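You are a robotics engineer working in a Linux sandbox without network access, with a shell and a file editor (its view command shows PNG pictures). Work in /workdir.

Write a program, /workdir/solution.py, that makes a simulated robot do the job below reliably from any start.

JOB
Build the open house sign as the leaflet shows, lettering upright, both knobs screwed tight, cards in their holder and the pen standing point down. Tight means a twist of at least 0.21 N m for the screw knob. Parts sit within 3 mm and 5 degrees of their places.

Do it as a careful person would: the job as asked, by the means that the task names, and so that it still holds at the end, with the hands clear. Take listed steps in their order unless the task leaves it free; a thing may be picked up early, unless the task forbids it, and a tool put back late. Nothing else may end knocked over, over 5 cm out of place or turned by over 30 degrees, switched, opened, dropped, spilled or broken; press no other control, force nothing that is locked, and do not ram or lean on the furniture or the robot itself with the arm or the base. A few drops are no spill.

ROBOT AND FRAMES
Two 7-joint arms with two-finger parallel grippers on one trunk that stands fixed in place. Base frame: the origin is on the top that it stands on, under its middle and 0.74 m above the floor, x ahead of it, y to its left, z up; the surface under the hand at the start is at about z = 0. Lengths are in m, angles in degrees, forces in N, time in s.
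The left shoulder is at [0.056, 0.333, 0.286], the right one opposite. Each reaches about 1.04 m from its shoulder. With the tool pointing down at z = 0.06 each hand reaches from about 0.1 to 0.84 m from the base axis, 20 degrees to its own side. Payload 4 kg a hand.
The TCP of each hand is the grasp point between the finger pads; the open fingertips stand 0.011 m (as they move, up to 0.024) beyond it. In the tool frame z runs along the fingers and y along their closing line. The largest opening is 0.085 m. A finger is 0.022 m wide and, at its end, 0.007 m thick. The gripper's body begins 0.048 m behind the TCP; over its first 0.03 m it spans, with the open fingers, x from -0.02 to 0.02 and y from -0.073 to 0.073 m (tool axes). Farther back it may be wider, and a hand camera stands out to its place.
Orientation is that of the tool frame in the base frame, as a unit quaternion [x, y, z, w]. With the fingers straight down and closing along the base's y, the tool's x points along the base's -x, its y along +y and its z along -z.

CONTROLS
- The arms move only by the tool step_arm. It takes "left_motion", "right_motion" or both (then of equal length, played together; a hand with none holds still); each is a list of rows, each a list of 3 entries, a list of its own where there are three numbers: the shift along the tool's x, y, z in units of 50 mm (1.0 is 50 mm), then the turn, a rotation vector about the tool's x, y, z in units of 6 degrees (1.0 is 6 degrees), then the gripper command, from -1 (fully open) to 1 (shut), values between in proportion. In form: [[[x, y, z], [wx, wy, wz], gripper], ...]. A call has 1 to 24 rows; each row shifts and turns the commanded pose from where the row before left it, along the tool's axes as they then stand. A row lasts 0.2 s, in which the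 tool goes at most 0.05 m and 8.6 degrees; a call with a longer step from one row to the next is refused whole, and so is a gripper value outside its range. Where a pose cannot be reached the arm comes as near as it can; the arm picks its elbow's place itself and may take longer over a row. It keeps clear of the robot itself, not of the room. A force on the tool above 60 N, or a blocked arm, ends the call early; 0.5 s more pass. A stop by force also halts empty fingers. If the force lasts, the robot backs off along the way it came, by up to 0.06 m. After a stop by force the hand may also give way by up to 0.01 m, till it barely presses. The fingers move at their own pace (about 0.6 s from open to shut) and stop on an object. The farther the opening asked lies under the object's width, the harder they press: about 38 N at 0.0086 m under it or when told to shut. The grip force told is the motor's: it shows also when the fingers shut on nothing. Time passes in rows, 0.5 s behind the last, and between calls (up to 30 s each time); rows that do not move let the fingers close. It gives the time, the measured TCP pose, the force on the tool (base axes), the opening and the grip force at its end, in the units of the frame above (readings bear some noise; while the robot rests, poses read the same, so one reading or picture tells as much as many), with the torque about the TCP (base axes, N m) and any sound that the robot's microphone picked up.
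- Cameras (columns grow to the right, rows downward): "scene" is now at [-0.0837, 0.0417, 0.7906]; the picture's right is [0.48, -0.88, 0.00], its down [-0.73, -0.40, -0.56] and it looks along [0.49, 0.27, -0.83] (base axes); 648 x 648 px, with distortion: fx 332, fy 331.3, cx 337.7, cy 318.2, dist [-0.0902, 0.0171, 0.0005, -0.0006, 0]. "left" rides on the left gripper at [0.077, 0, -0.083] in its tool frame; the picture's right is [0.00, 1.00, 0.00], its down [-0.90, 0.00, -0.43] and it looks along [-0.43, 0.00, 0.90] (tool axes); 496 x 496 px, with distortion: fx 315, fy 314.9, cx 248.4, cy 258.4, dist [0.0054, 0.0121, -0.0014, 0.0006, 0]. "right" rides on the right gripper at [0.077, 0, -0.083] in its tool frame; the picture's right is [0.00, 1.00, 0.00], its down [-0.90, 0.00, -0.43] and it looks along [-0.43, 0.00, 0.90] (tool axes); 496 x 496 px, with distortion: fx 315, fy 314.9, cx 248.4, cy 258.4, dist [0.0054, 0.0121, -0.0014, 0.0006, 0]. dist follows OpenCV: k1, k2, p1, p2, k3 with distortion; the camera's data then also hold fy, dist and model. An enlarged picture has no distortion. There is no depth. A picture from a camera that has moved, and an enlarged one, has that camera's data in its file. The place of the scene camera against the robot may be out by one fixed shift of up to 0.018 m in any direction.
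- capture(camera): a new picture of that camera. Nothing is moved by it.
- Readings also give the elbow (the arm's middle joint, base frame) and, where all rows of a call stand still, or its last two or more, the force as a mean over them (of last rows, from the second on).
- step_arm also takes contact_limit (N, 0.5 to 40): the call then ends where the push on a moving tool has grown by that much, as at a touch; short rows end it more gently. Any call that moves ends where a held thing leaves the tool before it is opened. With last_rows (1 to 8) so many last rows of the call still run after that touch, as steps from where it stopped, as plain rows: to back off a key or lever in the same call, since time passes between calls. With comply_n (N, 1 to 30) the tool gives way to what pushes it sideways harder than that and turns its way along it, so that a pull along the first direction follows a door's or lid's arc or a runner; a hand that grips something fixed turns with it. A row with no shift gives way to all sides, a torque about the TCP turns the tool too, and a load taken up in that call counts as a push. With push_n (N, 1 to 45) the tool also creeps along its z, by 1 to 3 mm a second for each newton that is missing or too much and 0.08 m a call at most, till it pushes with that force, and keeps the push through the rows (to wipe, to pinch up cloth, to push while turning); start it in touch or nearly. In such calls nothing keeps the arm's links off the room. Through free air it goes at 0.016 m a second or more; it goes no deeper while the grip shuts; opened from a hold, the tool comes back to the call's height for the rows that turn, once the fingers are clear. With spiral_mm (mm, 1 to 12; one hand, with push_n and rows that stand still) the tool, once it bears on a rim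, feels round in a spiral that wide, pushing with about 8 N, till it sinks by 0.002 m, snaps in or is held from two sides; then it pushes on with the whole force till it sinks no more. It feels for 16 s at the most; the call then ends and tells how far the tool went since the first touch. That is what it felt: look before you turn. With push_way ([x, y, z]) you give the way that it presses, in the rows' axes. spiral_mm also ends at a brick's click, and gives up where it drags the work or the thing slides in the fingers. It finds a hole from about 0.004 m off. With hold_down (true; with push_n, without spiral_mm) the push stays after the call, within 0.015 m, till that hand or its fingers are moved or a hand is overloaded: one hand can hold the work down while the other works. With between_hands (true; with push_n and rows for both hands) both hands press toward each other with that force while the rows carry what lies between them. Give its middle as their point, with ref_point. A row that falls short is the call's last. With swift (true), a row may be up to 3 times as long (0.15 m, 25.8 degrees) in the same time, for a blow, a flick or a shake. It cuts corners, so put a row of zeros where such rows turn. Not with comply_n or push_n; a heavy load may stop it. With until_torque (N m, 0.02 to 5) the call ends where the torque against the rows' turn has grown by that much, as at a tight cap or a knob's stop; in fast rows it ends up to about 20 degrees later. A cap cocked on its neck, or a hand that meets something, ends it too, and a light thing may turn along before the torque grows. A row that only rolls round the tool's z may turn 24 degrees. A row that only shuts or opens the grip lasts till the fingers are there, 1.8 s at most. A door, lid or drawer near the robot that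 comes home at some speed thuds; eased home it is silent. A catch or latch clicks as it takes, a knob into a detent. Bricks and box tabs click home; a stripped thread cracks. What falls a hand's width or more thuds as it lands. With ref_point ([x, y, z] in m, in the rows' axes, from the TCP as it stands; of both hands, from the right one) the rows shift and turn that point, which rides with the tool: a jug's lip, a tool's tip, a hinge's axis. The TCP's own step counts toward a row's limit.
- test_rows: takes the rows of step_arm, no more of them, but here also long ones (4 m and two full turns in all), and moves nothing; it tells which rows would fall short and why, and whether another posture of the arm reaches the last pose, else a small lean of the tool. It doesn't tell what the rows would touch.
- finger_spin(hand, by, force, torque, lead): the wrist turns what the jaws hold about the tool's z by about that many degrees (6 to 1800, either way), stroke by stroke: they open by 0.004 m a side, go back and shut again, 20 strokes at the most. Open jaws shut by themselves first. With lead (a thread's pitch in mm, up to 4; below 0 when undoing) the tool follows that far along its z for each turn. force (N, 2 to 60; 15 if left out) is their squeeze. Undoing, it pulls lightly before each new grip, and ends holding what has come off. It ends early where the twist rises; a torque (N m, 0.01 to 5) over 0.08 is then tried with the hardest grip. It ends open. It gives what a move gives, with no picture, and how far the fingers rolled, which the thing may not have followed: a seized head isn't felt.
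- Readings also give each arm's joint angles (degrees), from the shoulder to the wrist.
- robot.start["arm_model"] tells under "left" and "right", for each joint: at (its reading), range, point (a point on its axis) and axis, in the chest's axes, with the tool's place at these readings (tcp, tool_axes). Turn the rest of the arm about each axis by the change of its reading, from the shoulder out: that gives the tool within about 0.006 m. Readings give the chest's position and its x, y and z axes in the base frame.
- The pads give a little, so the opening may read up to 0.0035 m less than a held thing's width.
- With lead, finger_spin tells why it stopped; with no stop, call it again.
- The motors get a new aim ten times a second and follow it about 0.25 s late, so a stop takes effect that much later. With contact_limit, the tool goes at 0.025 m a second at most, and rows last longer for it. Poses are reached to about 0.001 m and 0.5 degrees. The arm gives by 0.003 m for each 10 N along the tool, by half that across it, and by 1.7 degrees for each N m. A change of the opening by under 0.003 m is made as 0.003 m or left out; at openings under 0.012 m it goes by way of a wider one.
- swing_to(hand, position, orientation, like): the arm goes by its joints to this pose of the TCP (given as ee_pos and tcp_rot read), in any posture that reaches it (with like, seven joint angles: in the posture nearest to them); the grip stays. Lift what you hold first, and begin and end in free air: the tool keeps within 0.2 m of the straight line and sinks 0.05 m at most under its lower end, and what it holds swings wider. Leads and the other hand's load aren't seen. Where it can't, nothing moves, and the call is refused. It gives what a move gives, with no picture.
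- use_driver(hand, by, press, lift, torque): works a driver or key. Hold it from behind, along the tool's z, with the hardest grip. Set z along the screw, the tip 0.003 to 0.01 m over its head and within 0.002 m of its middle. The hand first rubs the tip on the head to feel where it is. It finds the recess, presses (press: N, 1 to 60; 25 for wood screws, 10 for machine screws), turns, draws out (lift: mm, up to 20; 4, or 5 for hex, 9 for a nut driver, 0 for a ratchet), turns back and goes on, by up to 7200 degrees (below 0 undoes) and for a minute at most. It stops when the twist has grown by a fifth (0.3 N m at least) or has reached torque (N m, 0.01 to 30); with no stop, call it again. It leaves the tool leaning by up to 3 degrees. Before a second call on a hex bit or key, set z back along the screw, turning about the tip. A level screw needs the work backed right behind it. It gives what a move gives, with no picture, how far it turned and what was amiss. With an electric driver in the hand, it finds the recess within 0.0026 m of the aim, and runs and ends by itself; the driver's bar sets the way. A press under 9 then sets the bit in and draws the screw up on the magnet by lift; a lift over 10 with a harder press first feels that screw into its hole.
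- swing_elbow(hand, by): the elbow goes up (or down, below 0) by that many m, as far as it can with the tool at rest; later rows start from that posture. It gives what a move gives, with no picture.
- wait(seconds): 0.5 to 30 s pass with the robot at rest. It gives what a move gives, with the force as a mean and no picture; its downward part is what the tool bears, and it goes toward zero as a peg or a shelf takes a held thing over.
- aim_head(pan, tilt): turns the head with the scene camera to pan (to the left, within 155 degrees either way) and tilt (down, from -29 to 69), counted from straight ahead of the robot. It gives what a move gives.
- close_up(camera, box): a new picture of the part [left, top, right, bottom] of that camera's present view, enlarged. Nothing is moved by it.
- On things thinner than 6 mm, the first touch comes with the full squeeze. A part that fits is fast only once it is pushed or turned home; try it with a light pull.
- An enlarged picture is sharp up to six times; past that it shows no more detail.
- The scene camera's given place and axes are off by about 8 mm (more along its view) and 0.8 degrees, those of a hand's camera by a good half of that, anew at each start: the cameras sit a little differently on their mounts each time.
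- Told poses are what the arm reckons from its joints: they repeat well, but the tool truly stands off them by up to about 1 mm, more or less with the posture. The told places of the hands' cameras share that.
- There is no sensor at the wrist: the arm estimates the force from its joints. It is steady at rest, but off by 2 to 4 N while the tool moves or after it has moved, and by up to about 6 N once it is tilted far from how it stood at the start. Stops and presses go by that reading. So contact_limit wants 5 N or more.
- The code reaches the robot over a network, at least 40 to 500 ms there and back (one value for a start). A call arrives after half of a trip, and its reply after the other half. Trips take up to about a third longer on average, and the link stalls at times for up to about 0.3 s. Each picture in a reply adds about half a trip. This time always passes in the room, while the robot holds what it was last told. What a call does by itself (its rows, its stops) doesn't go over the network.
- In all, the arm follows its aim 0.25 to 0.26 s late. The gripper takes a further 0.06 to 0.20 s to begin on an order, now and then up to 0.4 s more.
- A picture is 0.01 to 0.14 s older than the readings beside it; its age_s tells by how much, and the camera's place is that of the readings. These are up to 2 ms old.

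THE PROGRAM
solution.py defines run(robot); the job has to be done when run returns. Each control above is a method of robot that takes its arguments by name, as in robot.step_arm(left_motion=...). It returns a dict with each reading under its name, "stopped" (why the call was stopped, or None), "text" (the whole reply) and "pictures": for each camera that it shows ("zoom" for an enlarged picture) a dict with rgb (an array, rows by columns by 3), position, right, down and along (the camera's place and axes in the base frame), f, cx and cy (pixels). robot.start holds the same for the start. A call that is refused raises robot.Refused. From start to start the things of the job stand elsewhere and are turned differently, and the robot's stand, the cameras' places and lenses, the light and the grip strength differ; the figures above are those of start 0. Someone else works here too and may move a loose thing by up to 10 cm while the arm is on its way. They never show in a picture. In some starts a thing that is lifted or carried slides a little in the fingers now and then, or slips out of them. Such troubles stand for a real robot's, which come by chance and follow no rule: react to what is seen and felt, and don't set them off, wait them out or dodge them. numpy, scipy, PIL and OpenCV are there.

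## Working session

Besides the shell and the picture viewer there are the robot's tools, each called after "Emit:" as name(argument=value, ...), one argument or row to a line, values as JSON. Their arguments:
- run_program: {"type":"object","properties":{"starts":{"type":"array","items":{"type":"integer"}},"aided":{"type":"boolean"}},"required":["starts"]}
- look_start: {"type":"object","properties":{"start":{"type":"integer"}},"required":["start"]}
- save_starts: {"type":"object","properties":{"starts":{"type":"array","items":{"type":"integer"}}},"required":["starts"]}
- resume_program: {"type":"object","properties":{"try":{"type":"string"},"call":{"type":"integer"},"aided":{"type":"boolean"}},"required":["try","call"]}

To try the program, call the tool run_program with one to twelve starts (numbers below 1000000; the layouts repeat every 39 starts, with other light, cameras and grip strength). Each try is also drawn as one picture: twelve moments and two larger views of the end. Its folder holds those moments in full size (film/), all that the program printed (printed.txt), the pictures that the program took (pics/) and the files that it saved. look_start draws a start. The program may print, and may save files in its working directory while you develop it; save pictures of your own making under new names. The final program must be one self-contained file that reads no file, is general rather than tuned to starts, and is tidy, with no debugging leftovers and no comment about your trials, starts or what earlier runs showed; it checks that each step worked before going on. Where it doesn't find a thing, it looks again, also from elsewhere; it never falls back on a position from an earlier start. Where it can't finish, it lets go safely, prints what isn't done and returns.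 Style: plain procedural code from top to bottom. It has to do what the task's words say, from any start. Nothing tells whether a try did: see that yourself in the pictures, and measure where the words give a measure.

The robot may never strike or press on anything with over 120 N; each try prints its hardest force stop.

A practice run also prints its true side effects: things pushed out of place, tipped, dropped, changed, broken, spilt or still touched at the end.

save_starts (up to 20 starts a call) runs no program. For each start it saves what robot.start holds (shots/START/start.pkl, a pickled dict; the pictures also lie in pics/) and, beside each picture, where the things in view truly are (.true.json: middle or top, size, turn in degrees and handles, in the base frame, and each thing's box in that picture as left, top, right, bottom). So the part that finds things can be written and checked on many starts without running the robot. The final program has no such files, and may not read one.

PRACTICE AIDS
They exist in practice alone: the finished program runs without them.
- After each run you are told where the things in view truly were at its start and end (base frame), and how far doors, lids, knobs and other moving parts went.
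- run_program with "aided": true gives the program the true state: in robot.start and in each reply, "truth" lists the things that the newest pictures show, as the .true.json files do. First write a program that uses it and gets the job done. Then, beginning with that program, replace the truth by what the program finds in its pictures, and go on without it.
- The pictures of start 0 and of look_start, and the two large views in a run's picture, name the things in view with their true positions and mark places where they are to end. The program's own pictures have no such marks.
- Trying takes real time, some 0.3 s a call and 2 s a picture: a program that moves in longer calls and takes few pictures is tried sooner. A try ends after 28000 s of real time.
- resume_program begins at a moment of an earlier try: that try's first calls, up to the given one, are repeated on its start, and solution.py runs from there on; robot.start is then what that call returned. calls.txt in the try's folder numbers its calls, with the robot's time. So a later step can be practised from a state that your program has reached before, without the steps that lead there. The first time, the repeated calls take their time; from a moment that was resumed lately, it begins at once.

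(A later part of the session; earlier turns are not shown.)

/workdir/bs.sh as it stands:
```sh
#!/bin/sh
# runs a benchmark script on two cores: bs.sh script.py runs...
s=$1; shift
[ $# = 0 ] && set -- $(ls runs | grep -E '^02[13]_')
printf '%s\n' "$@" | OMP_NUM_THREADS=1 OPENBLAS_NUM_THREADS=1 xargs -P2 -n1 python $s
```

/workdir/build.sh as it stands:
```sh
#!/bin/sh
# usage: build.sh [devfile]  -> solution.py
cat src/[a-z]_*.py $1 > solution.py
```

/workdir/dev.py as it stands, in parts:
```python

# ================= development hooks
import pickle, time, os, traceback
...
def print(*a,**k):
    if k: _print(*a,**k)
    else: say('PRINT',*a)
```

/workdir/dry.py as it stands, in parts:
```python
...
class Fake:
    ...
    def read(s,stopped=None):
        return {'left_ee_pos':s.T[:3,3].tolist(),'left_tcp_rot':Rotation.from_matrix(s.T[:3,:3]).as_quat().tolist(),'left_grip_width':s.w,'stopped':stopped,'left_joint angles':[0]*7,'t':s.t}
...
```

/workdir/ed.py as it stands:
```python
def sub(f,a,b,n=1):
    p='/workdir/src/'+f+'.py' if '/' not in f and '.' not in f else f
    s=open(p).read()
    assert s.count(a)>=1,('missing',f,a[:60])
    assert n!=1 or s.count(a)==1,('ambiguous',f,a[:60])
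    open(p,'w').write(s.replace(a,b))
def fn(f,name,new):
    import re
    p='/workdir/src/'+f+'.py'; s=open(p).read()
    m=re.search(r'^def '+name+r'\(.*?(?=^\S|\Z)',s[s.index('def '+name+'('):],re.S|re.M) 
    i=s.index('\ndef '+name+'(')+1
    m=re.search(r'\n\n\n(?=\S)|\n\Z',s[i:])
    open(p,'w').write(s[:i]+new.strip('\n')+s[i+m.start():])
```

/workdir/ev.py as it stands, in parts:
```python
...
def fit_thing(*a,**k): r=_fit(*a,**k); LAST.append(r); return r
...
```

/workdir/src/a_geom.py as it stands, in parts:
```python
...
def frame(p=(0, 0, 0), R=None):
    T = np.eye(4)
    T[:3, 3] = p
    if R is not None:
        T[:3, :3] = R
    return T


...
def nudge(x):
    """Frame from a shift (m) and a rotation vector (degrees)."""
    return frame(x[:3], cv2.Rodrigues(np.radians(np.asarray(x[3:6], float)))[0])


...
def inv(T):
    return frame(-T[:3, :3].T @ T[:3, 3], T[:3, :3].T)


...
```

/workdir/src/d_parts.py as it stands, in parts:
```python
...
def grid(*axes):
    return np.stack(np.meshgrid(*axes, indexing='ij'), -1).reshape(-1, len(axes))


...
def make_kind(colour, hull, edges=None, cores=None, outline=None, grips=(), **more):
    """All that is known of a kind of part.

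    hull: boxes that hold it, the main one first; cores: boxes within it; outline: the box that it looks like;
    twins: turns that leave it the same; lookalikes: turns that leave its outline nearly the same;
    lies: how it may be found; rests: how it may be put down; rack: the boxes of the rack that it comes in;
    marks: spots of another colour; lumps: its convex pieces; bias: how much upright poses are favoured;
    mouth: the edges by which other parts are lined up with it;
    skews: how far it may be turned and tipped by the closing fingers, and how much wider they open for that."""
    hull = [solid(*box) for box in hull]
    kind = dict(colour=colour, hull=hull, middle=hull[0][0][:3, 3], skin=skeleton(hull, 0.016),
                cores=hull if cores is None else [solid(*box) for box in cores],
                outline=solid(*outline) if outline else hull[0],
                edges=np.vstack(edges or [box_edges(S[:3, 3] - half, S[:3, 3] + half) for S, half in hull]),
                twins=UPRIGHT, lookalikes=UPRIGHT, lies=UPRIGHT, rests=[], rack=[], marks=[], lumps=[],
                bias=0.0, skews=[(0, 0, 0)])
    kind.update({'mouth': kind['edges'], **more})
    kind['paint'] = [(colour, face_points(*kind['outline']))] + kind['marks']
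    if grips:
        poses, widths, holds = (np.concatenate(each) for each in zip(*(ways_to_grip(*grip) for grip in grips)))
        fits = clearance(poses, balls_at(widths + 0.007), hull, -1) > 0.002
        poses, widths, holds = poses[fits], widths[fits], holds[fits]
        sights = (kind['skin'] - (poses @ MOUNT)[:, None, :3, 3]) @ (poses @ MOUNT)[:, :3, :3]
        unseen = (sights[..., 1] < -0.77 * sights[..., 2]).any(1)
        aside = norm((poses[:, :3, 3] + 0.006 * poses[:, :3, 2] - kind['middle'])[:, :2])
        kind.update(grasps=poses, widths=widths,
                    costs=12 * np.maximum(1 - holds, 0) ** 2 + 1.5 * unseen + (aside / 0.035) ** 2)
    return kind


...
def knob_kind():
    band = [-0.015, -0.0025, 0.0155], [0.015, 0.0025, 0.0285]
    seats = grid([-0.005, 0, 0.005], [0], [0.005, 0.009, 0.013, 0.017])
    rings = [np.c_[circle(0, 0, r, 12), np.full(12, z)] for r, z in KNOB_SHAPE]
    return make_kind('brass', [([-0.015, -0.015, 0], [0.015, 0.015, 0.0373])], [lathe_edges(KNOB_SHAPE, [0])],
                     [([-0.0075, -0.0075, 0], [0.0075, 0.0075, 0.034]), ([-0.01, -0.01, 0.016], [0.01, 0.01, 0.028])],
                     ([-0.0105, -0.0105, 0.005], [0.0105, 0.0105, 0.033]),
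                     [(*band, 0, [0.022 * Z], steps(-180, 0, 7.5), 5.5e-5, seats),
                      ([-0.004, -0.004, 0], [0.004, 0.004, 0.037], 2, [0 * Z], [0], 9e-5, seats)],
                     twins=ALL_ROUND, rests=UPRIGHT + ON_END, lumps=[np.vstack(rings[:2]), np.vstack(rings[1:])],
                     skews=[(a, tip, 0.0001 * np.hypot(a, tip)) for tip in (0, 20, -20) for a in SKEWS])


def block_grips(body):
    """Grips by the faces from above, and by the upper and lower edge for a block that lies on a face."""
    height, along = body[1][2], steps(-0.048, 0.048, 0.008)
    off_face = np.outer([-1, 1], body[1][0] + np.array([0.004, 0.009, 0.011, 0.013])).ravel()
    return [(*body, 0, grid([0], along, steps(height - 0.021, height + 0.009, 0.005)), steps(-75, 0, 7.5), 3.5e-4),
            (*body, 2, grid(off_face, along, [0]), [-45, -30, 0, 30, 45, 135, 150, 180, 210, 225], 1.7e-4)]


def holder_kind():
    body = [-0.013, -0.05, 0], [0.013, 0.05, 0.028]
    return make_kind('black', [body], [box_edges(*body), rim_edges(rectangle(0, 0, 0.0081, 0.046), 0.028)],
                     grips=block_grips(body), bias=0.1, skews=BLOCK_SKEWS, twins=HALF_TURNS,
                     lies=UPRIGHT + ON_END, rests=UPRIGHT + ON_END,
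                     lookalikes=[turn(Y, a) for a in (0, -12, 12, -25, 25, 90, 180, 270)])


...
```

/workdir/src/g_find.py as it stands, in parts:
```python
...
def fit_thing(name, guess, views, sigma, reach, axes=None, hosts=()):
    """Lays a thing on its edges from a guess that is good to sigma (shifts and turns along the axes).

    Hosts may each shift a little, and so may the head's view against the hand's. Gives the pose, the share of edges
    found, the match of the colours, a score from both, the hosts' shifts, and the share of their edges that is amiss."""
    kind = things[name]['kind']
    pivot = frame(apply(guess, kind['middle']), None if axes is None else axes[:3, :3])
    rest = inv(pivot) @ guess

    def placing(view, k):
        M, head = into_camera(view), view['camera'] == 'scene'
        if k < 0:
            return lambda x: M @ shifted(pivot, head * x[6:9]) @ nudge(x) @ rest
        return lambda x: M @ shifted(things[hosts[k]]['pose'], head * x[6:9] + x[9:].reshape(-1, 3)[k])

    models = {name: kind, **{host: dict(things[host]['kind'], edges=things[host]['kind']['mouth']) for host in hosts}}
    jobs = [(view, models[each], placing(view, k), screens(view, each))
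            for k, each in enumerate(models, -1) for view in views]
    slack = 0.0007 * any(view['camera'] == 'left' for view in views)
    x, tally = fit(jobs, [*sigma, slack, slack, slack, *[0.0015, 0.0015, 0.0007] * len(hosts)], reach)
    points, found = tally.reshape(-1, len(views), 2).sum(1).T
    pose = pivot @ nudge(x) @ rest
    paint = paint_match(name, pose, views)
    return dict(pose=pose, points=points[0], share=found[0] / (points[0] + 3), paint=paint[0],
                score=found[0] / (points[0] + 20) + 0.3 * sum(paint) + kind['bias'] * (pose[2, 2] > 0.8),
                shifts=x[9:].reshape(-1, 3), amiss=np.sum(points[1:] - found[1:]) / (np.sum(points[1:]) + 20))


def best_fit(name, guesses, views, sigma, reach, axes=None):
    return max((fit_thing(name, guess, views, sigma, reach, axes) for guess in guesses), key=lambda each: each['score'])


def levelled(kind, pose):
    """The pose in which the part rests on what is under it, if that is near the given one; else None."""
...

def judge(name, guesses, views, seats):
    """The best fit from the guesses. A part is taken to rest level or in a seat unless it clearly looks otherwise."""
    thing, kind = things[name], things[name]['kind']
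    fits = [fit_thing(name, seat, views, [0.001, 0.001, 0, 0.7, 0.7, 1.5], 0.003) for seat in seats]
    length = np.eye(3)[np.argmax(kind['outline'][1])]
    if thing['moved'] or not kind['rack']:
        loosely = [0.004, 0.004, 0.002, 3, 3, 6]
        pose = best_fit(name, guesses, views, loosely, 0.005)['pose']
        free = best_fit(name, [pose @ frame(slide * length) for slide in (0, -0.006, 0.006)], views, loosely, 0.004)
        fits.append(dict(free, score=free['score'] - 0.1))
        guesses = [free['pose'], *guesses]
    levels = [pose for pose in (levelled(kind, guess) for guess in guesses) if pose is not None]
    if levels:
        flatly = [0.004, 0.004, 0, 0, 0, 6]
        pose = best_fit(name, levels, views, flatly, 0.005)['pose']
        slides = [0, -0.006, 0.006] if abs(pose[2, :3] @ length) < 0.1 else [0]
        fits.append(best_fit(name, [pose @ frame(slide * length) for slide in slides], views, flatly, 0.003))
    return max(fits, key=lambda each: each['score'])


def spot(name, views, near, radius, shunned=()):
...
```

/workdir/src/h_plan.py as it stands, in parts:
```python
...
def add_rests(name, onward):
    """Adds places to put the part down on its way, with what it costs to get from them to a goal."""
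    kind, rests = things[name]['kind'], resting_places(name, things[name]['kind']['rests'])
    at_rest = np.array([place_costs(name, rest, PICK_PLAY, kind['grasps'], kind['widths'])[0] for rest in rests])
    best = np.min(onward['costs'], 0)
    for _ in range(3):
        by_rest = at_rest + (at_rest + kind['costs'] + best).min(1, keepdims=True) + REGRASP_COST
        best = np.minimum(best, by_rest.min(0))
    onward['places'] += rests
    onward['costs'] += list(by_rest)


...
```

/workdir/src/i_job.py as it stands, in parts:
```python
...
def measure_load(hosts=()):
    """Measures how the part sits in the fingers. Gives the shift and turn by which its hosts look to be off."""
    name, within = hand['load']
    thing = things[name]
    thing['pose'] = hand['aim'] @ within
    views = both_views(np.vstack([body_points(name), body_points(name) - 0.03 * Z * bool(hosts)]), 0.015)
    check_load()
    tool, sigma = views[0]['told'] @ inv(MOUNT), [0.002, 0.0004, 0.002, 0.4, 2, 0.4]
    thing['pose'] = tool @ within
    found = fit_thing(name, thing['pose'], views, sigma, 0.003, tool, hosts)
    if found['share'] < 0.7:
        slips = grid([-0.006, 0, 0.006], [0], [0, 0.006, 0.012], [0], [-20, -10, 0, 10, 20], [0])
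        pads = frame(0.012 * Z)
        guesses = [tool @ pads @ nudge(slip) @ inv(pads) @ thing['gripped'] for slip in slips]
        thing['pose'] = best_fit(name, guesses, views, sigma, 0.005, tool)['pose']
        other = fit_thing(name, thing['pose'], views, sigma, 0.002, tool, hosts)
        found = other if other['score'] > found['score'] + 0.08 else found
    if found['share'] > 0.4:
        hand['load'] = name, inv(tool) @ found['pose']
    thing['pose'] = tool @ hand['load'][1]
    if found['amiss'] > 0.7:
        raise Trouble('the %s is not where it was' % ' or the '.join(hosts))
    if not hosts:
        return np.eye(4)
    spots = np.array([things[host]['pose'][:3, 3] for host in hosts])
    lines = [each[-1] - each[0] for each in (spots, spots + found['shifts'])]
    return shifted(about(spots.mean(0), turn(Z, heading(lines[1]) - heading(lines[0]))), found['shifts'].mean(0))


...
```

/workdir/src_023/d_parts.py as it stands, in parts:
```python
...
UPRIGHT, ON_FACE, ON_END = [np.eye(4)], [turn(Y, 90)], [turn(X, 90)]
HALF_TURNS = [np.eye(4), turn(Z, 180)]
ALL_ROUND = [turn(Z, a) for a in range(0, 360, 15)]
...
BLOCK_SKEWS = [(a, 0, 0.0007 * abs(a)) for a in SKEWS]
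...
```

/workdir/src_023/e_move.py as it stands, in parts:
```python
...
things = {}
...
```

```bash
cd /workdir
python - <<'E'
exec(open('ed.py').read())
fn('g_find','judge','''
def judge(name, guesses, views, seats):
    """The best fit from the guesses. A part is taken to rest level or in a seat unless it clearly looks otherwise."""
    thing, kind = things[name], things[name]['kind']
    fits = [(0.06, fit_thing(name, seat, views, [0.001, 0.001, 0, 0.7, 0.7, 1.5], 0.003)) for seat in seats]
    slides = [0 * X] + [side * slide for slide in kind['slides'] for side in (-1, 1)]
    if thing['moved'] or not kind['rack']:
        loosely = [0.004, 0.004, 0.002, 3, 3, 6]
        pose = best_fit(name, guesses, views, loosely, 0.005)['pose']
        fits.append((-0.1, best_fit(name, [pose @ frame(slide) for slide in slides], views, loosely, 0.004)))
        guesses = [fits[-1][1]['pose'], *guesses]
    levels = [pose for pose in (levelled(kind, guess) for guess in guesses) if pose is not None]
    if levels:
        flatly = [0.004, 0.004, 0, 0, 0, 6]
        pose = best_fit(name, levels, views, flatly, 0.005)['pose']
        levels = [pose @ frame(slide) for slide in slides if abs(pose[2, :3] @ slide) < 0.001]
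        fits.append((0, best_fit(name, levels, views, flatly, 0.003)))
    favour, found = max(fits, key=lambda each: each[0] + each[1]['score'])
    return dict(found, score=found['score'] + favour)
''')
sub('d_parts',"""                bias=0.0, skews=[(0, 0, 0)])
    kind.update({'mouth': kind['edges'], **more})""","""                bias=0.0, sharpness=1.0, skews=[(0, 0, 0)])
    kind.update({'mouth': kind['edges'], 'slides': [0.006 * np.eye(3)[np.argmax(kind['outline'][1])]], **more})""")
sub('d_parts',"""    mouth: the edges by which other parts are lined up with it;
""","""    mouth: the edges by which other parts are lined up with it; sharpness: the share of its edges that can show;
    slides: shifts after which some of its edges lie on others;
""")
sub('d_parts',"""grips=block_grips(body), bias=0.1, skews=BLOCK_SKEWS, twins=HALF_TURNS,
""","""grips=block_grips(body), bias=0.1, skews=BLOCK_SKEWS, twins=HALF_TURNS,
                     slides=[0.005 * X, 0.005 * Y], sharpness=0.9,
""")
sub('d_parts',"""twins=ALL_ROUND, rests=UPRIGHT + ON_END, lumps=[np.vstack(rings[:2]), np.vstack(rings[1:])],
""","""twins=ALL_ROUND, rests=UPRIGHT + ON_END, sharpness=0.75,
                     lumps=[np.vstack(rings[:2]), np.vstack(rings[1:])],
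""")
sub('g_find',"share=found[0] / (points[0] + 3), paint=paint[0],","share=found[0] / (points[0] + 3) / kind['sharpness'], paint=paint[0],")
sub('i_job',"""        slips = grid([-0.006, 0, 0.006], [0], [0, 0.006, 0.012], [0], [-20, -10, 0, 10, 20], [0])
        pads = frame(0.012 * Z)
        guesses = [tool @ pads @ nudge(slip) @ inv(pads) @ thing['gripped'] for slip in slips]
        thing['pose'] = best_fit(name, guesses, views, sigma, 0.005, tool)['pose']
""","""        pads, pitch = tool @ frame(0.012 * Z), min(np.degrees(0.004 / thing['kind']['outline'][1].max()), 10)
        thing['pose'] = tool @ thing['gripped']
        for slips in (grid([-0.006, 0, 0.006], [0], [0, 0.006, 0.012], [0], [-20, -10, 0, 10, 20], [0]),
                      grid([-0.003, 0, 0.003], [0], [-0.003, 0, 0.003], [0], [-pitch, 0, pitch], [0])):
            guesses = [pads @ nudge(slip) @ inv(pads) @ thing['pose'] for slip in slips]
            thing['pose'] = best_fit(name, guesses, views, sigma, 0.004, tool)['pose']
""")
sub('h_plan',"""    at_rest = np.array([place""","""    if not rests:
        return
    at_rest = np.array([place""")
E
(time ./bs.sh ev.py 023_start64 023_start41 023_start55 023_start59 023_start67 023_start54 023_start7 023_start66 > /tmp/ev1.txt 2>&1); grep -c . /tmp/ev1.txt; grep -E 'BAD|NO |TROUBLE|Error|Trace' /tmp/ev1.txt | cut -c1-170
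```

```text
355
023_64 conf 159 first post  ok  sh 0.75 p 0.91 n 465 e0   3.0 err [-1.3 -0.7 -2. ] tilt   0.0 yaw    0.2  BAD 0.0s
023_64 conf 189 second post ok  sh 0.74 p 0.88 n 466 e0   3.1 err [-1.2 -1.1 -2. ] tilt   0.0 yaw    0.5  BAD 0.0s
023_64 conf 220 green strip ok  sh 0.55 p 0.90 n 220 e0   3.4 err [ 0.8 -0.6 -3.2] tilt   7.8 yaw   -0.0  BAD 0.0s
023_64 conf 255 red panel   NO  sh 0.50 p 0.93 n 222 e0   4.9 err [ 2.1 -1.6 -4.1] tilt   5.8 yaw    1.0  BAD 0.0s
023_41 insp  98 first knob  ok  sh 0.71 p 0.95 n 210 e0   1.3 err [ 0.8  1.1 -7.1] tilt   0.9 yaw    0.0  BAD 0.2s
023_64 load 281 red panel   ok  sh 0.82 p 0.91 n 427 e0   4.5 err [ 0.7  0.4 -2.3] tilt  -0.9 yaw   -0.3  BAD 0.0s
023_41 conf 162 first post  ok  sh 0.75 p 0.93 n 434 e0   2.4 err [ 1.6 -0.6  2.1] tilt   0.1 yaw  -90.0  BAD 0.0s
023_41 conf 200 first post  NO  sh 0.25 p 0.68 n 488 e0   5.9 err [ 1.2 -2.5 -5. ] tilt   1.0 yaw    0.8  BAD 0.0s
023_64 conf 479 cards       NO  sh 0.30 p 0.83 n 383 e0   5.5 err [ 0.6  1.4 -5.4] tilt  -1.2 yaw   -2.2  BAD 0.0s
023_64 INSP 481 cards       ok  sh 0.63 p 0.98 n 367 e0   5.5 err [ 1.6  2.1 -5. ] tilt 164.9 yaw    0.6  BAD 2.6s
023_41 conf 207 first post  NO  sh 0.25 p 0.71 n 528 e0  11.5 err [ 3.3 -1.3 10.8] tilt   1.4 yaw  -89.8  BAD 0.0s
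023_41 conf 214 first post  NO  sh 0.31 p 0.74 n 523 e0   7.4 err [-0.  -5.   5.4] tilt   1.3 yaw   89.4  BAD 0.0s
023_41 conf 220 first post  NO  sh 0.36 p 0.55 n 526 e0   3.8 err [ 0.8 -3.6  0.6] tilt   1.6 yaw    0.1  BAD 0.0s
023_41 conf 274 second post ok  sh 0.59 p 0.88 n 346 e0   9.4 err [ 0.8 -3.8 -8.6] tilt   1.3 yaw    0.0  BAD 0.0s
023_55 INSP  36 holder      ok  sh 0.73 p 0.67 n 800 e0   7.0 err [-2.4  2.1 -9.8] tilt  -2.5 yaw   -0.1  BAD 3.9s
023_41 load 284 second post ok  sh 0.58 p 0.74 n 492 e0  10.5 err [ 0.8 -0.9 -4.9] tilt   0.3 yaw   -0.1 corr [-0.3 -0.1 -0.3  0. ] amiss 0.12 BAD 3.5s
023_41 conf 302 green strip NO  sh 0.37 p 0.90 n 215 e0   1.8 err [-1.1 -0.5  1. ] tilt   6.9 yaw   -0.2  BAD 0.0s
023_55 insp  98 first knob  ok  sh 0.70 p 0.87 n 269 e0   1.2 err [-0.7  2.1 -0.3] tilt   0.0 yaw    0.0  BAD 1.0s
023_55 conf 125 second knob NO  sh 0.40 p 0.84 n 209 e0   0.7 err [ 0.5  0.4 -0.4] tilt  -0.0 yaw    0.6   0.0s
023_41 conf 328 green strip ok  sh 0.87 p 0.97 n 168 e0   2.8 err [0.4 1.9 2. ] tilt   0.5 yaw    0.2  BAD 0.0s
023_55 load 136 second knob ok  sh 0.83 p 0.94 n  62 e0   2.6 err [-0.   1.2 -3.3] tilt   8.8 yaw    0.0  BAD 1.5s
023_55 insp 144 second knob ok  sh 0.79 p 0.96 n 206 e0   3.2 err [ -0.3   1.1 -10.2] tilt   4.7 yaw    0.0  BAD 0.2s
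023_55 conf 154 first post  ok  sh 0.73 p 0.94 n 450 e0   2.6 err [-1.5  1.2 -2. ] tilt   0.0 yaw    1.9  BAD 0.0s
023_55 conf 182 second post ok  sh 0.60 p 0.94 n 436 e0   2.8 err [-1.7  1.2 -2. ] tilt   0.0 yaw  -89.8  BAD 0.0s
023_55 load 192 second post ok  sh 0.62 p 0.52 n 261 e0   4.0 err [-0.3 -1.  -3.8] tilt   0.9 yaw  -90.2 corr [ 0.3 -0.1  0.   0. ] amiss 0.11 BAD 2.2s
023_55 conf 210 green strip ok  sh 0.52 p 0.88 n 201 e0   3.2 err [ 1.1  1.4 -2.9] tilt   9.7 yaw   -0.0  BAD 0.0s
023_55 load 220 green strip ok  sh 0.72 p 0.86 n 367 e0   4.3 err [-1.2  2.8  1.2] tilt   0.5 yaw    0.5 corr [-1.   0.4 -0.1  0.1] amiss 0.26 BAD 2.9s
023_55 load 226 green strip ok  sh 0.81 p 0.90 n 255 e0   5.0 err [-0.5 -2.3  0. ] tilt   0.8 yaw    0.5  BAD 2.5s
023_55 load 237 green strip ok  sh 0.92 p 0.90 n 118 e0   5.6 err [-0.9  2.6 -0.2] tilt  -0.4 yaw   -0.2  BAD 0.0s
023_55 load 266 green strip ok  sh 0.73 p 0.93 n 309 e0   0.8 err [ 0.   3.3 -0.6] tilt   1.1 yaw    0.1 corr [-0.   0.2  0.1  0.2] amiss 0.16 BAD 2.8s
023_55 load 272 green strip ok  sh 0.82 p 0.95 n 205 e0   1.8 err [ 1.  -1.9 -2.1] tilt   1.2 yaw   -0.1  BAD 2.5s
023_55 load 276 green strip ok  sh 0.76 p 0.91 n 314 e0   2.2 err [ 0.5  2.1 -0.8] tilt   0.4 yaw   -0.1 corr [0.  0.1 0.  0.1] amiss 0.22 BAD 2.8s
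023_55 load 283 green strip ok  sh 0.73 p 0.95 n 108 e0   1.9 err [ 0.   4.6 -0.9] tilt  -0.5 yaw   -0.2  BAD 0.0s
023_55 insp 292 green strip ok  sh 0.89 p 0.97 n 194 e0   3.3 err [ 0.6 -0.2 -5. ] tilt  -3.0 yaw   -0.0  BAD 0.2s
023_55 conf 303 green strip ok  sh 0.74 p 0.83 n 198 e0   7.2 err [ 0.3 -5.2 -5. ] tilt  -3.0 yaw    0.0  BAD 0.0s
023_59 INSP  37 holder      NO  sh 0.37 p 0.61 n 431 e0 378.0 err [ 52.  380.5   0. ] tilt   0.0 yaw   21.1  BAD 3.1s
023_55 load 313 green strip ok  sh 0.68 p 0.86 n 367 e0   5.4 err [-0.5  2.5  0.1] tilt   0.7 yaw    0.3 corr [-0.7  0.6 -0.1  0.1] amiss 0.25 BAD 2.9s
023_55 load 319 green strip ok  sh 0.76 p 0.90 n 272 e0   6.9 err [-1.2 -5.6 -1.3] tilt   1.2 yaw    0.3  BAD 2.8s
023_55 load 323 green strip ok  sh 0.72 p 0.86 n 382 e0   6.6 err [-1.1  1.6  1.1] tilt   0.4 yaw    0.3 corr [-0.6  0.5 -0.   0.1] amiss 0.22 BAD 0.1s
023_59 load 173 second post ok  sh 0.67 p 0.74 n 272 e0   4.7 err [-0.9 -0.5 -3.6] tilt   0.2 yaw   -0.6 corr [ 0.   0.2 -0.   0. ] amiss 0.09 BAD 2.3s
023_59 conf 191 green strip ok  sh 0.61 p 0.73 n 199 e0   5.3 err [-0.8  4.8  0. ] tilt   0.0 yaw    0.0  BAD 0.0s
023_59 load 207 green strip ok  sh 0.66 p 0.87 n 285 e0   6.6 err [ 0.5  0.4 -3. ] tilt   0.7 yaw   -0.4  BAD 2.6s
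023_59 load 219 green strip ok  sh 0.78 p 0.97 n 111 e0   6.1 err [ 0.6  6.6 -7.8] tilt  -1.0 yaw    0.3  BAD 0.0s
023_67 INSP  37 holder      NO  sh 0.40 p 0.26 n 399 e0 435.6 err [225.2 365.8   9.4] tilt  11.9 yaw  -20.9  BAD 4.0s
023_67 INSP  44 holder      NO  sh 0.40 p 0.36 n 417 e0 619.0 err [332.2 495.3   8.1] tilt  15.7 yaw   71.7  BAD 3.6s
023_67 INSP  59 holder      NO  sh 0.35 p 0.23 n 327 e0 622.1 err [330.3 555.7  -0.2] tilt  21.2 yaw   69.3  BAD 3.6s
023_54 INSP  30 cards       NO  sh 0.39 p 0.66 n 429 e0 470.0 err [  2.4 469.9   2.8] tilt -79.5 yaw   56.4  BAD 2.5s
023_67 INSP  75 holder      NO  sh 0.45 p 0.50 n 342 e0 565.3 err [334.6 493.3   8.3] tilt  24.6 yaw   69.2  BAD 4.4s
023_54 INSP  37 cards       NO  sh 0.39 p 0.51 n 474 e0 471.4 err [  9.4 469.6  31. ] tilt  76.8 yaw   56.6  BAD 2.5s
023_67 INSP  90 holder      NO  sh 0.37 p 0.16 n 447 e0 435.8 err [221.3 374.9   7.7] tilt   0.5 yaw  -21.1  BAD 2.7s
023_54 INSP  52 cards       NO  sh 0.44 p 0.60 n 463 e0 464.1 err [  9.1 468.4  31.7] tilt  78.4 yaw   55.0  BAD 2.6s
023_54 INSP  71 holder      ok  sh 0.57 p 0.63 n 704 e0  11.1 err [-0.7  0.3 -4. ] tilt -25.0 yaw    0.1  BAD 4.7s
023_67 load 133 first knob  ok  sh 0.93 p 0.95 n  81 e0   1.8 err [-0.2  0.3 -5.3] tilt  -0.3 yaw    0.0  BAD 1.6s
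023_54 conf 113 second knob NO  sh 0.48 p 0.88 n 190 e0   3.5 err [ 0.3 -0.3  3.5] tilt  36.1 yaw -173.8  BAD 0.0s
023_67 conf 214 first post  ok  sh 0.83 p 0.93 n 445 e0   2.7 err [-1.5  0.1 -2. ] tilt   0.0 yaw    0.4  BAD 0.0s
023_67 conf 244 second post ok  sh 0.78 p 0.95 n 444 e0   2.7 err [-1.5 -0.  -2. ] tilt   0.0 yaw    1.1  BAD 0.0s
023_67 conf 273 green strip ok  sh 0.64 p 0.95 n 200 e0   4.3 err [-1.3 -0.   4. ] tilt   6.7 yaw   -0.2  BAD 0.0s
023_7 conf  50 first knob  NO  sh 0.05 p 0.00 n 230 e0  55.9 err [-36.4  42.5  -0.3] tilt   0.0 yaw  173.2  BAD 0.0s
023_67 load 332 green strip ok  sh 0.75 p 0.74 n 169 e0   3.7 err [-1.6 -0.2 -9.8] tilt   0.1 yaw   -0.7  BAD 1.6s
023_7 conf  82 second knob ok  sh 0.61 p 0.85 n 170 e0   2.4 err [ 1.  -2.1 -0.3] tilt   0.0 yaw    0.1  BAD 0.0s
023_67 load 340 green strip ok  sh 0.65 p 0.79 n 164 e0   4.4 err [0.9 1.2 3.4] tilt  -0.4 yaw   -0.8  BAD 1.5s
023_7 conf 166 second post ok  sh 0.70 p 0.50 n 443 e0   2.5 err [ 0.5 -1.4 -2. ] tilt   0.0 yaw   -0.0  BAD 0.0s
023_7 INSP 208 green strip ok  sh 0.74 p 0.77 n 142 e0 212.8 err [ -2.9   0.7 -15. ] tilt -10.0 yaw   -1.7  BAD 0.7s
023_7 INSP 214 green strip ok  sh 0.73 p 0.78 n 246 e0  15.3 err [ -4.2  -5.4 -15. ] tilt -10.0 yaw   -2.3  BAD 0.9s
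023_66 INSP  36 holder      NO  sh 0.44 p 0.53 n 399 e0 429.7 err [191.3 385.    7.8] tilt  25.5 yaw  -54.0  BAD 3.2s
023_66 INSP  43 holder      ok  sh 0.66 p 0.37 n 111 e0 607.6 err [321.9 533.6  10.2] tilt 179.4 yaw   36.0  BAD 2.9s
023_66 conf  76 first knob  NO  sh 0.03 p 0.00 n 245 e0  57.6 err [ 43.9 -37.2  -0.3] tilt  -0.0 yaw  -47.3  BAD 0.0s
023_66 load  94 first knob  ok  sh 0.38 p 0.83 n 107 e0   0.8 err [-2.1 -0.2 -1. ] tilt -16.0 yaw  166.0  BAD 2.1s
023_66 conf 154 second knob NO  sh 0.30 p 0.90 n 200 e0   3.2 err [-2.6  1.5  1.4] tilt   1.9 yaw   -2.9  BAD 0.0s
023_66 conf 215 first post  ok  sh 0.77 p 0.88 n 456 e0   3.0 err [-0.9 -1.  -2. ] tilt   0.0 yaw    0.3  BAD 0.0s
023_66 conf 245 second post ok  sh 0.83 p 0.71 n 442 e0   2.8 err [ 0.1 -2.  -2. ] tilt   0.0 yaw    0.0  BAD 0.0s
023_66 insp 298 green strip ok  sh 0.81 p 0.91 n 356 e0   1.3 err [-0.8 -7.8  0. ] tilt   0.0 yaw   -0.1  BAD 0.4s
023_66 conf 307 red panel   ok  sh 0.61 p 0.96 n 199 e0   4.2 err [ 2.6 -2.4 -2.8] tilt   5.9 yaw    0.3  BAD 0.0s
023_66 load 323 red panel   ok  sh 0.56 p 0.85 n 403 e0   4.3 err [ 0.2  1.1 -9.8] tilt  -0.5 yaw    0.0  BAD 2.9s
real	4m33.519s
user	8m0.995s
sys	0m1.787s
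```

```bash
cd /workdir && cat > lint.py <<'E'
# undefined / unused names, long lines
import ast,builtins,sys,symtable
src=open('solution.py').read()
if '# ================= development hooks' in src: src=src[:src.index('# ================= development hooks')]
top=symtable.symtable(src,'s','exec'); G={s.get_name() for s in top.get_symbols() if s.is_assigned() or s.is_imported() or s.is_namespace()}
used=set()
def walk(t):
    for s in t.get_symbols():
        n=s.get_name()
        if s.is_referenced() and (s.is_global() or t is top):
            used.add(n)
            if n not in G and not hasattr(builtins,n): print('undefined',n,'in',t.get_name())
        if t is not top and s.is_local() and not s.is_referenced() and not n.startswith(('_','.')) and not any(n in [x.get_name() for x in c.get_symbols()] for c in t.get_children()): print('unused local',n,'in',t.get_name())
    for c in t.get_children(): walk(c)
walk(top); print('unused globals',G-used-{'run'})
print('long lines',[i+1 for i,l in enumerate(src.split('\n')) if len(l)>120], 'total',src.count('\n'))
E
./build.sh dev.py && python lint.py && cat dry.py | head -60
```

```text
unused local up in rim_edges
unused local between in lathe_edges
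unused local T in placed
unused local xs in chain
unused local radius in chain
unused local seats in ways_to_grip
unused local square in ways_to_grip
unused local attitudes in ways_to_grip
unused local points in post_kind
unused local y in blind_spots
unused local tints in how_like
unused local leave_out in known
unused local middles in by_silhouette
unused local M in by_silhouette
unused local tilt in by_silhouette
unused local yaw in by_silhouette
unused local claimed in colour_maps
unused local speck in colour_maps
unused local placing in fit_thing
unused local pose in lookalikes
unused local pose in judge
unused local kind in spot
unused local placing in calibrate
unused local play in tool_costs
unused local cost in resting_places
unused local name in place_for_load
unused local width in place_for_load
unused local overhead in view_of
unused local points in both_views
unused local margin in both_views
unused local kind in seats_near
unused local pads in measure_load
unused local other in goals_for
unused local entry in goals_for
unused local host in goals_for
unused globals {'hand_balls'}
long lines [226, 244, 411, 1036, 1225, 1404, 1445, 1715, 1744, 1852, 1890] total 1894
# dry run of planning and moving with perfect sight: python dry.py seed layouts...
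exec(open('/workdir/off.py').read())
import traceback
KIT=make_kit(); W={}; LOG=[]; V='-v' in sys.argv
def truth(s):
    th={}
    for c in ['scene','left','right']:
        for t in json.load(open(f'/workdir/shots/{s}/pics/000_{c}.true.json'))['things']: th[(t['name'],tuple(t['centre']))]=t
    return lambda n:[t for k,t in sorted(th.items()) if k[0]==n]
def centred(name,R,c): return frame(np.array(c)-R[:3,:3]@KIT[name]['middle'],R[:3,:3])
def world(s,rng):
    g=truth(s); B=np.array(g('guest pen')[0]['centre'])*[1,1,0]+[-.13,.235,0]
    w={'mat':frame(B+[.06,0,0]),'base':frame(B+[0,0,.034]),'rail':frame(B+[.135,0,.02]),'first post':frame(B+[.16,.21,.026]),'second post':frame(B+[.16,.3,.026])@turn(Z,180),
       'red panel':frame(B+[.095,.255,.008]),'green strip':frame(B+[.03,.255,.008]),'blue strip':frame(B+[-.035,.255,.008]),'pen':frame(B+[.13,-.235,.008])}
    L=(g('sign leaflet') or [dict(centre=B+[.32,0,.133],yaw=-90)])[0]
    w['leaflet']=centred('leaflet',turn(Z,L['yaw']+90)@turn(Y,31),np.array(L['centre'])-[0.018,0,0])
    for n,t in zip(('first knob','second knob'),g('screw knob')*2): w[n]=centred(n,turn(Z,rng.uniform(0,360))@turn(X,t['tilt']),t['centre'])
    for n in ('first knob','second knob'):
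        if not g('sign leaflet') and w[n][0,3]>B[0]+.19:
            c=apply(w[n],KIT[n]['middle']); t=angle(w[n][:3,2],Z); w[n]=centred(n,turn(Z,rng.uniform(-50,50)+180*rng.integers(2))@turn(X,t),c)
            w['leaflet']=about(w['leaflet'][:3,3],turn(Z,rng.uniform(-6,6)))@w['leaflet']
            d=apply(inv(w['leaflet'])@w[n],np.vstack(KIT[n]['lumps']))[:,0].max()+.001
            w['leaflet']=shifted(w['leaflet'],X*d/w['leaflet'][0,0])
    for n,tn in (('holder','card holder'),('cards','business card pack')):
        t=g(tn)[0]; w[n]=centred(n,turn(Z,t['yaw']+90)@turn(Y,t['tilt']),t['centre'])
    cl=[solid([-.004,-.004,0],[.004,.004,.021],frame(B+[x,-.18,0])) for x in(-.03,.045)]+[solid([-.018,-.056,0],[.018,.056,.021],frame(B+[.045,-.285,0])),solid([-.06,-.075,0],[.06,.075,.15],frame(B+[.17,-.6,0]))]
    return w,cl
class Fake:
    class Refused(Exception): pass
    def __init__(s,T): s.T=T; s.w=WIDEST; s.held=None; s.t=0; s.spins=0; s.start=s.read(); s.bad=set()
    def read(s,stopped=None):
        return {'left_ee_pos':s.T[:3,3].tolist(),'left_tcp_rot':Rotation.from_matrix(s.T[:3,:3]).as_quat().tolist(),'left_grip_width':s.w,'stopped':stopped,'left_joint angles':[0]*7,'t':s.t}
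    def step_arm(s,left_motion,**o):
        path=[]
        for d,r,g in left_motion:
            assert norm(np.array(d))<=1.001 and (norm(np.array(r))*6<=8.6)
            s.T=s.T@nudge(np.r_[np.array(d)*.05,np.array(r)*6]); path.append(s.T); s.t+=0.2 if 'contact_limit' not in o else max(.2,norm(np.array(d))*2)
            want=(1-g)/2*WIDEST
            if g==1 and not s.held: s.held=(DEV['name'],things[DEV['name']]['gripped']); s.w=things[s.held[0]]['width']; DEV['picks']+=1
            if g<1: s.held=None; s.w=want
            if s.held: W[s.held[0]]=s.T@s.held[1]
        s.t+=.5; path=np.array(path); j=joints_for(path)
        lim=np.array([[-360,-128,-147,-360,-119,-174],[360,128,147,360,119,174]])
        if ((j<lim[0])|(j>lim[1])).any() or not np.allclose(tools_for(j),path,atol=2e-3): s.bad.add('JOINTS %s %s'%(DEV['name'],j[np.argmax(((j<lim[0])|(j>lim[1])).any(1))].round()))
        if 'contact_limit' in o and s.held and DEV['seat'] is not None: path=path[(path@s.held[1])[:,2,3]>DEV['seat']]
        for lab,sol in [('robot',ROBOT_BODY),('walls',walls()),('racks',racks()),('clutter',DEV['cl'])]+[(n,placed(W[n],KIT[n]['hull'])) for n in W if n!=DEV['name']]:
            if len(path) and clearance(path,balls_at(s.w),sol).min()<0: s.bad.add('HIT %s on %s %s w%.3f in %s'%(DEV['name'],lab,path[np.argmin(clearance(path,balls_at(s.w),sol))][:3,3].round(3),s.w,'/'.join(f.name+str(f.lineno) for f in traceback.extract_stack()[-4:-2])))
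        if 'contact_limit' in o and s.held and DEV['seat'] is not None:
            dz=DEV['seat']-W[s.held[0]][2,3]
            if dz>0: s.T=shifted(s.T,dz*Z); W[s.held[0]]=s.T@s.held[1]; return s.read('contact')
        return s.read()
    def wait(s,seconds): s.t+=seconds; return s.read()
    def finger_spin(s,**a):
        dz=W[DEV['name']][2,3]-.191; s.T=shifted(s.T,-dz*Z); W[DEV['name']][2,3]=.191; s.held=None; return s.read('torque asked')
DEV={}
def inspect(name): things[name].update(pose=W[name].copy(),sure=True); note_rack(name); return True
confirm=inspect
def measure_load(hosts=()):
    things[hand['load'][0]]['pose']=W[hand['load'][0]].copy(); return np.zeros(3)
def find_sign_again(): pass
```

```bash
cd /workdir && sed -i "s/^        if t is not top and s.is_local.*$//" lint.py && grep -h 'spin:' runs/023_start64/log.txt | head -5
```

```text
374 597.7    spin: 940.0 [0.2797, 0.2926, 0.2271] [0.04, 0.07, 0.05]
375 662.6    spin: 900.0 [0.2795, 0.2932, 0.2246] [-0.04, -0.13, 0.01]
376 734.3    spin: 322.0 [0.2786, 0.2937, 0.2231] [-0.12, 0.02, -0.19]
377 773.3    spin: 3.0 [0.2787, 0.2945, 0.2232] [-0.26, 0.04, 0.02]
439 866.0    spin: 740.0 [0.2803, 0.4881, 0.2291] [-0.28, 0.0, 0.07]
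```

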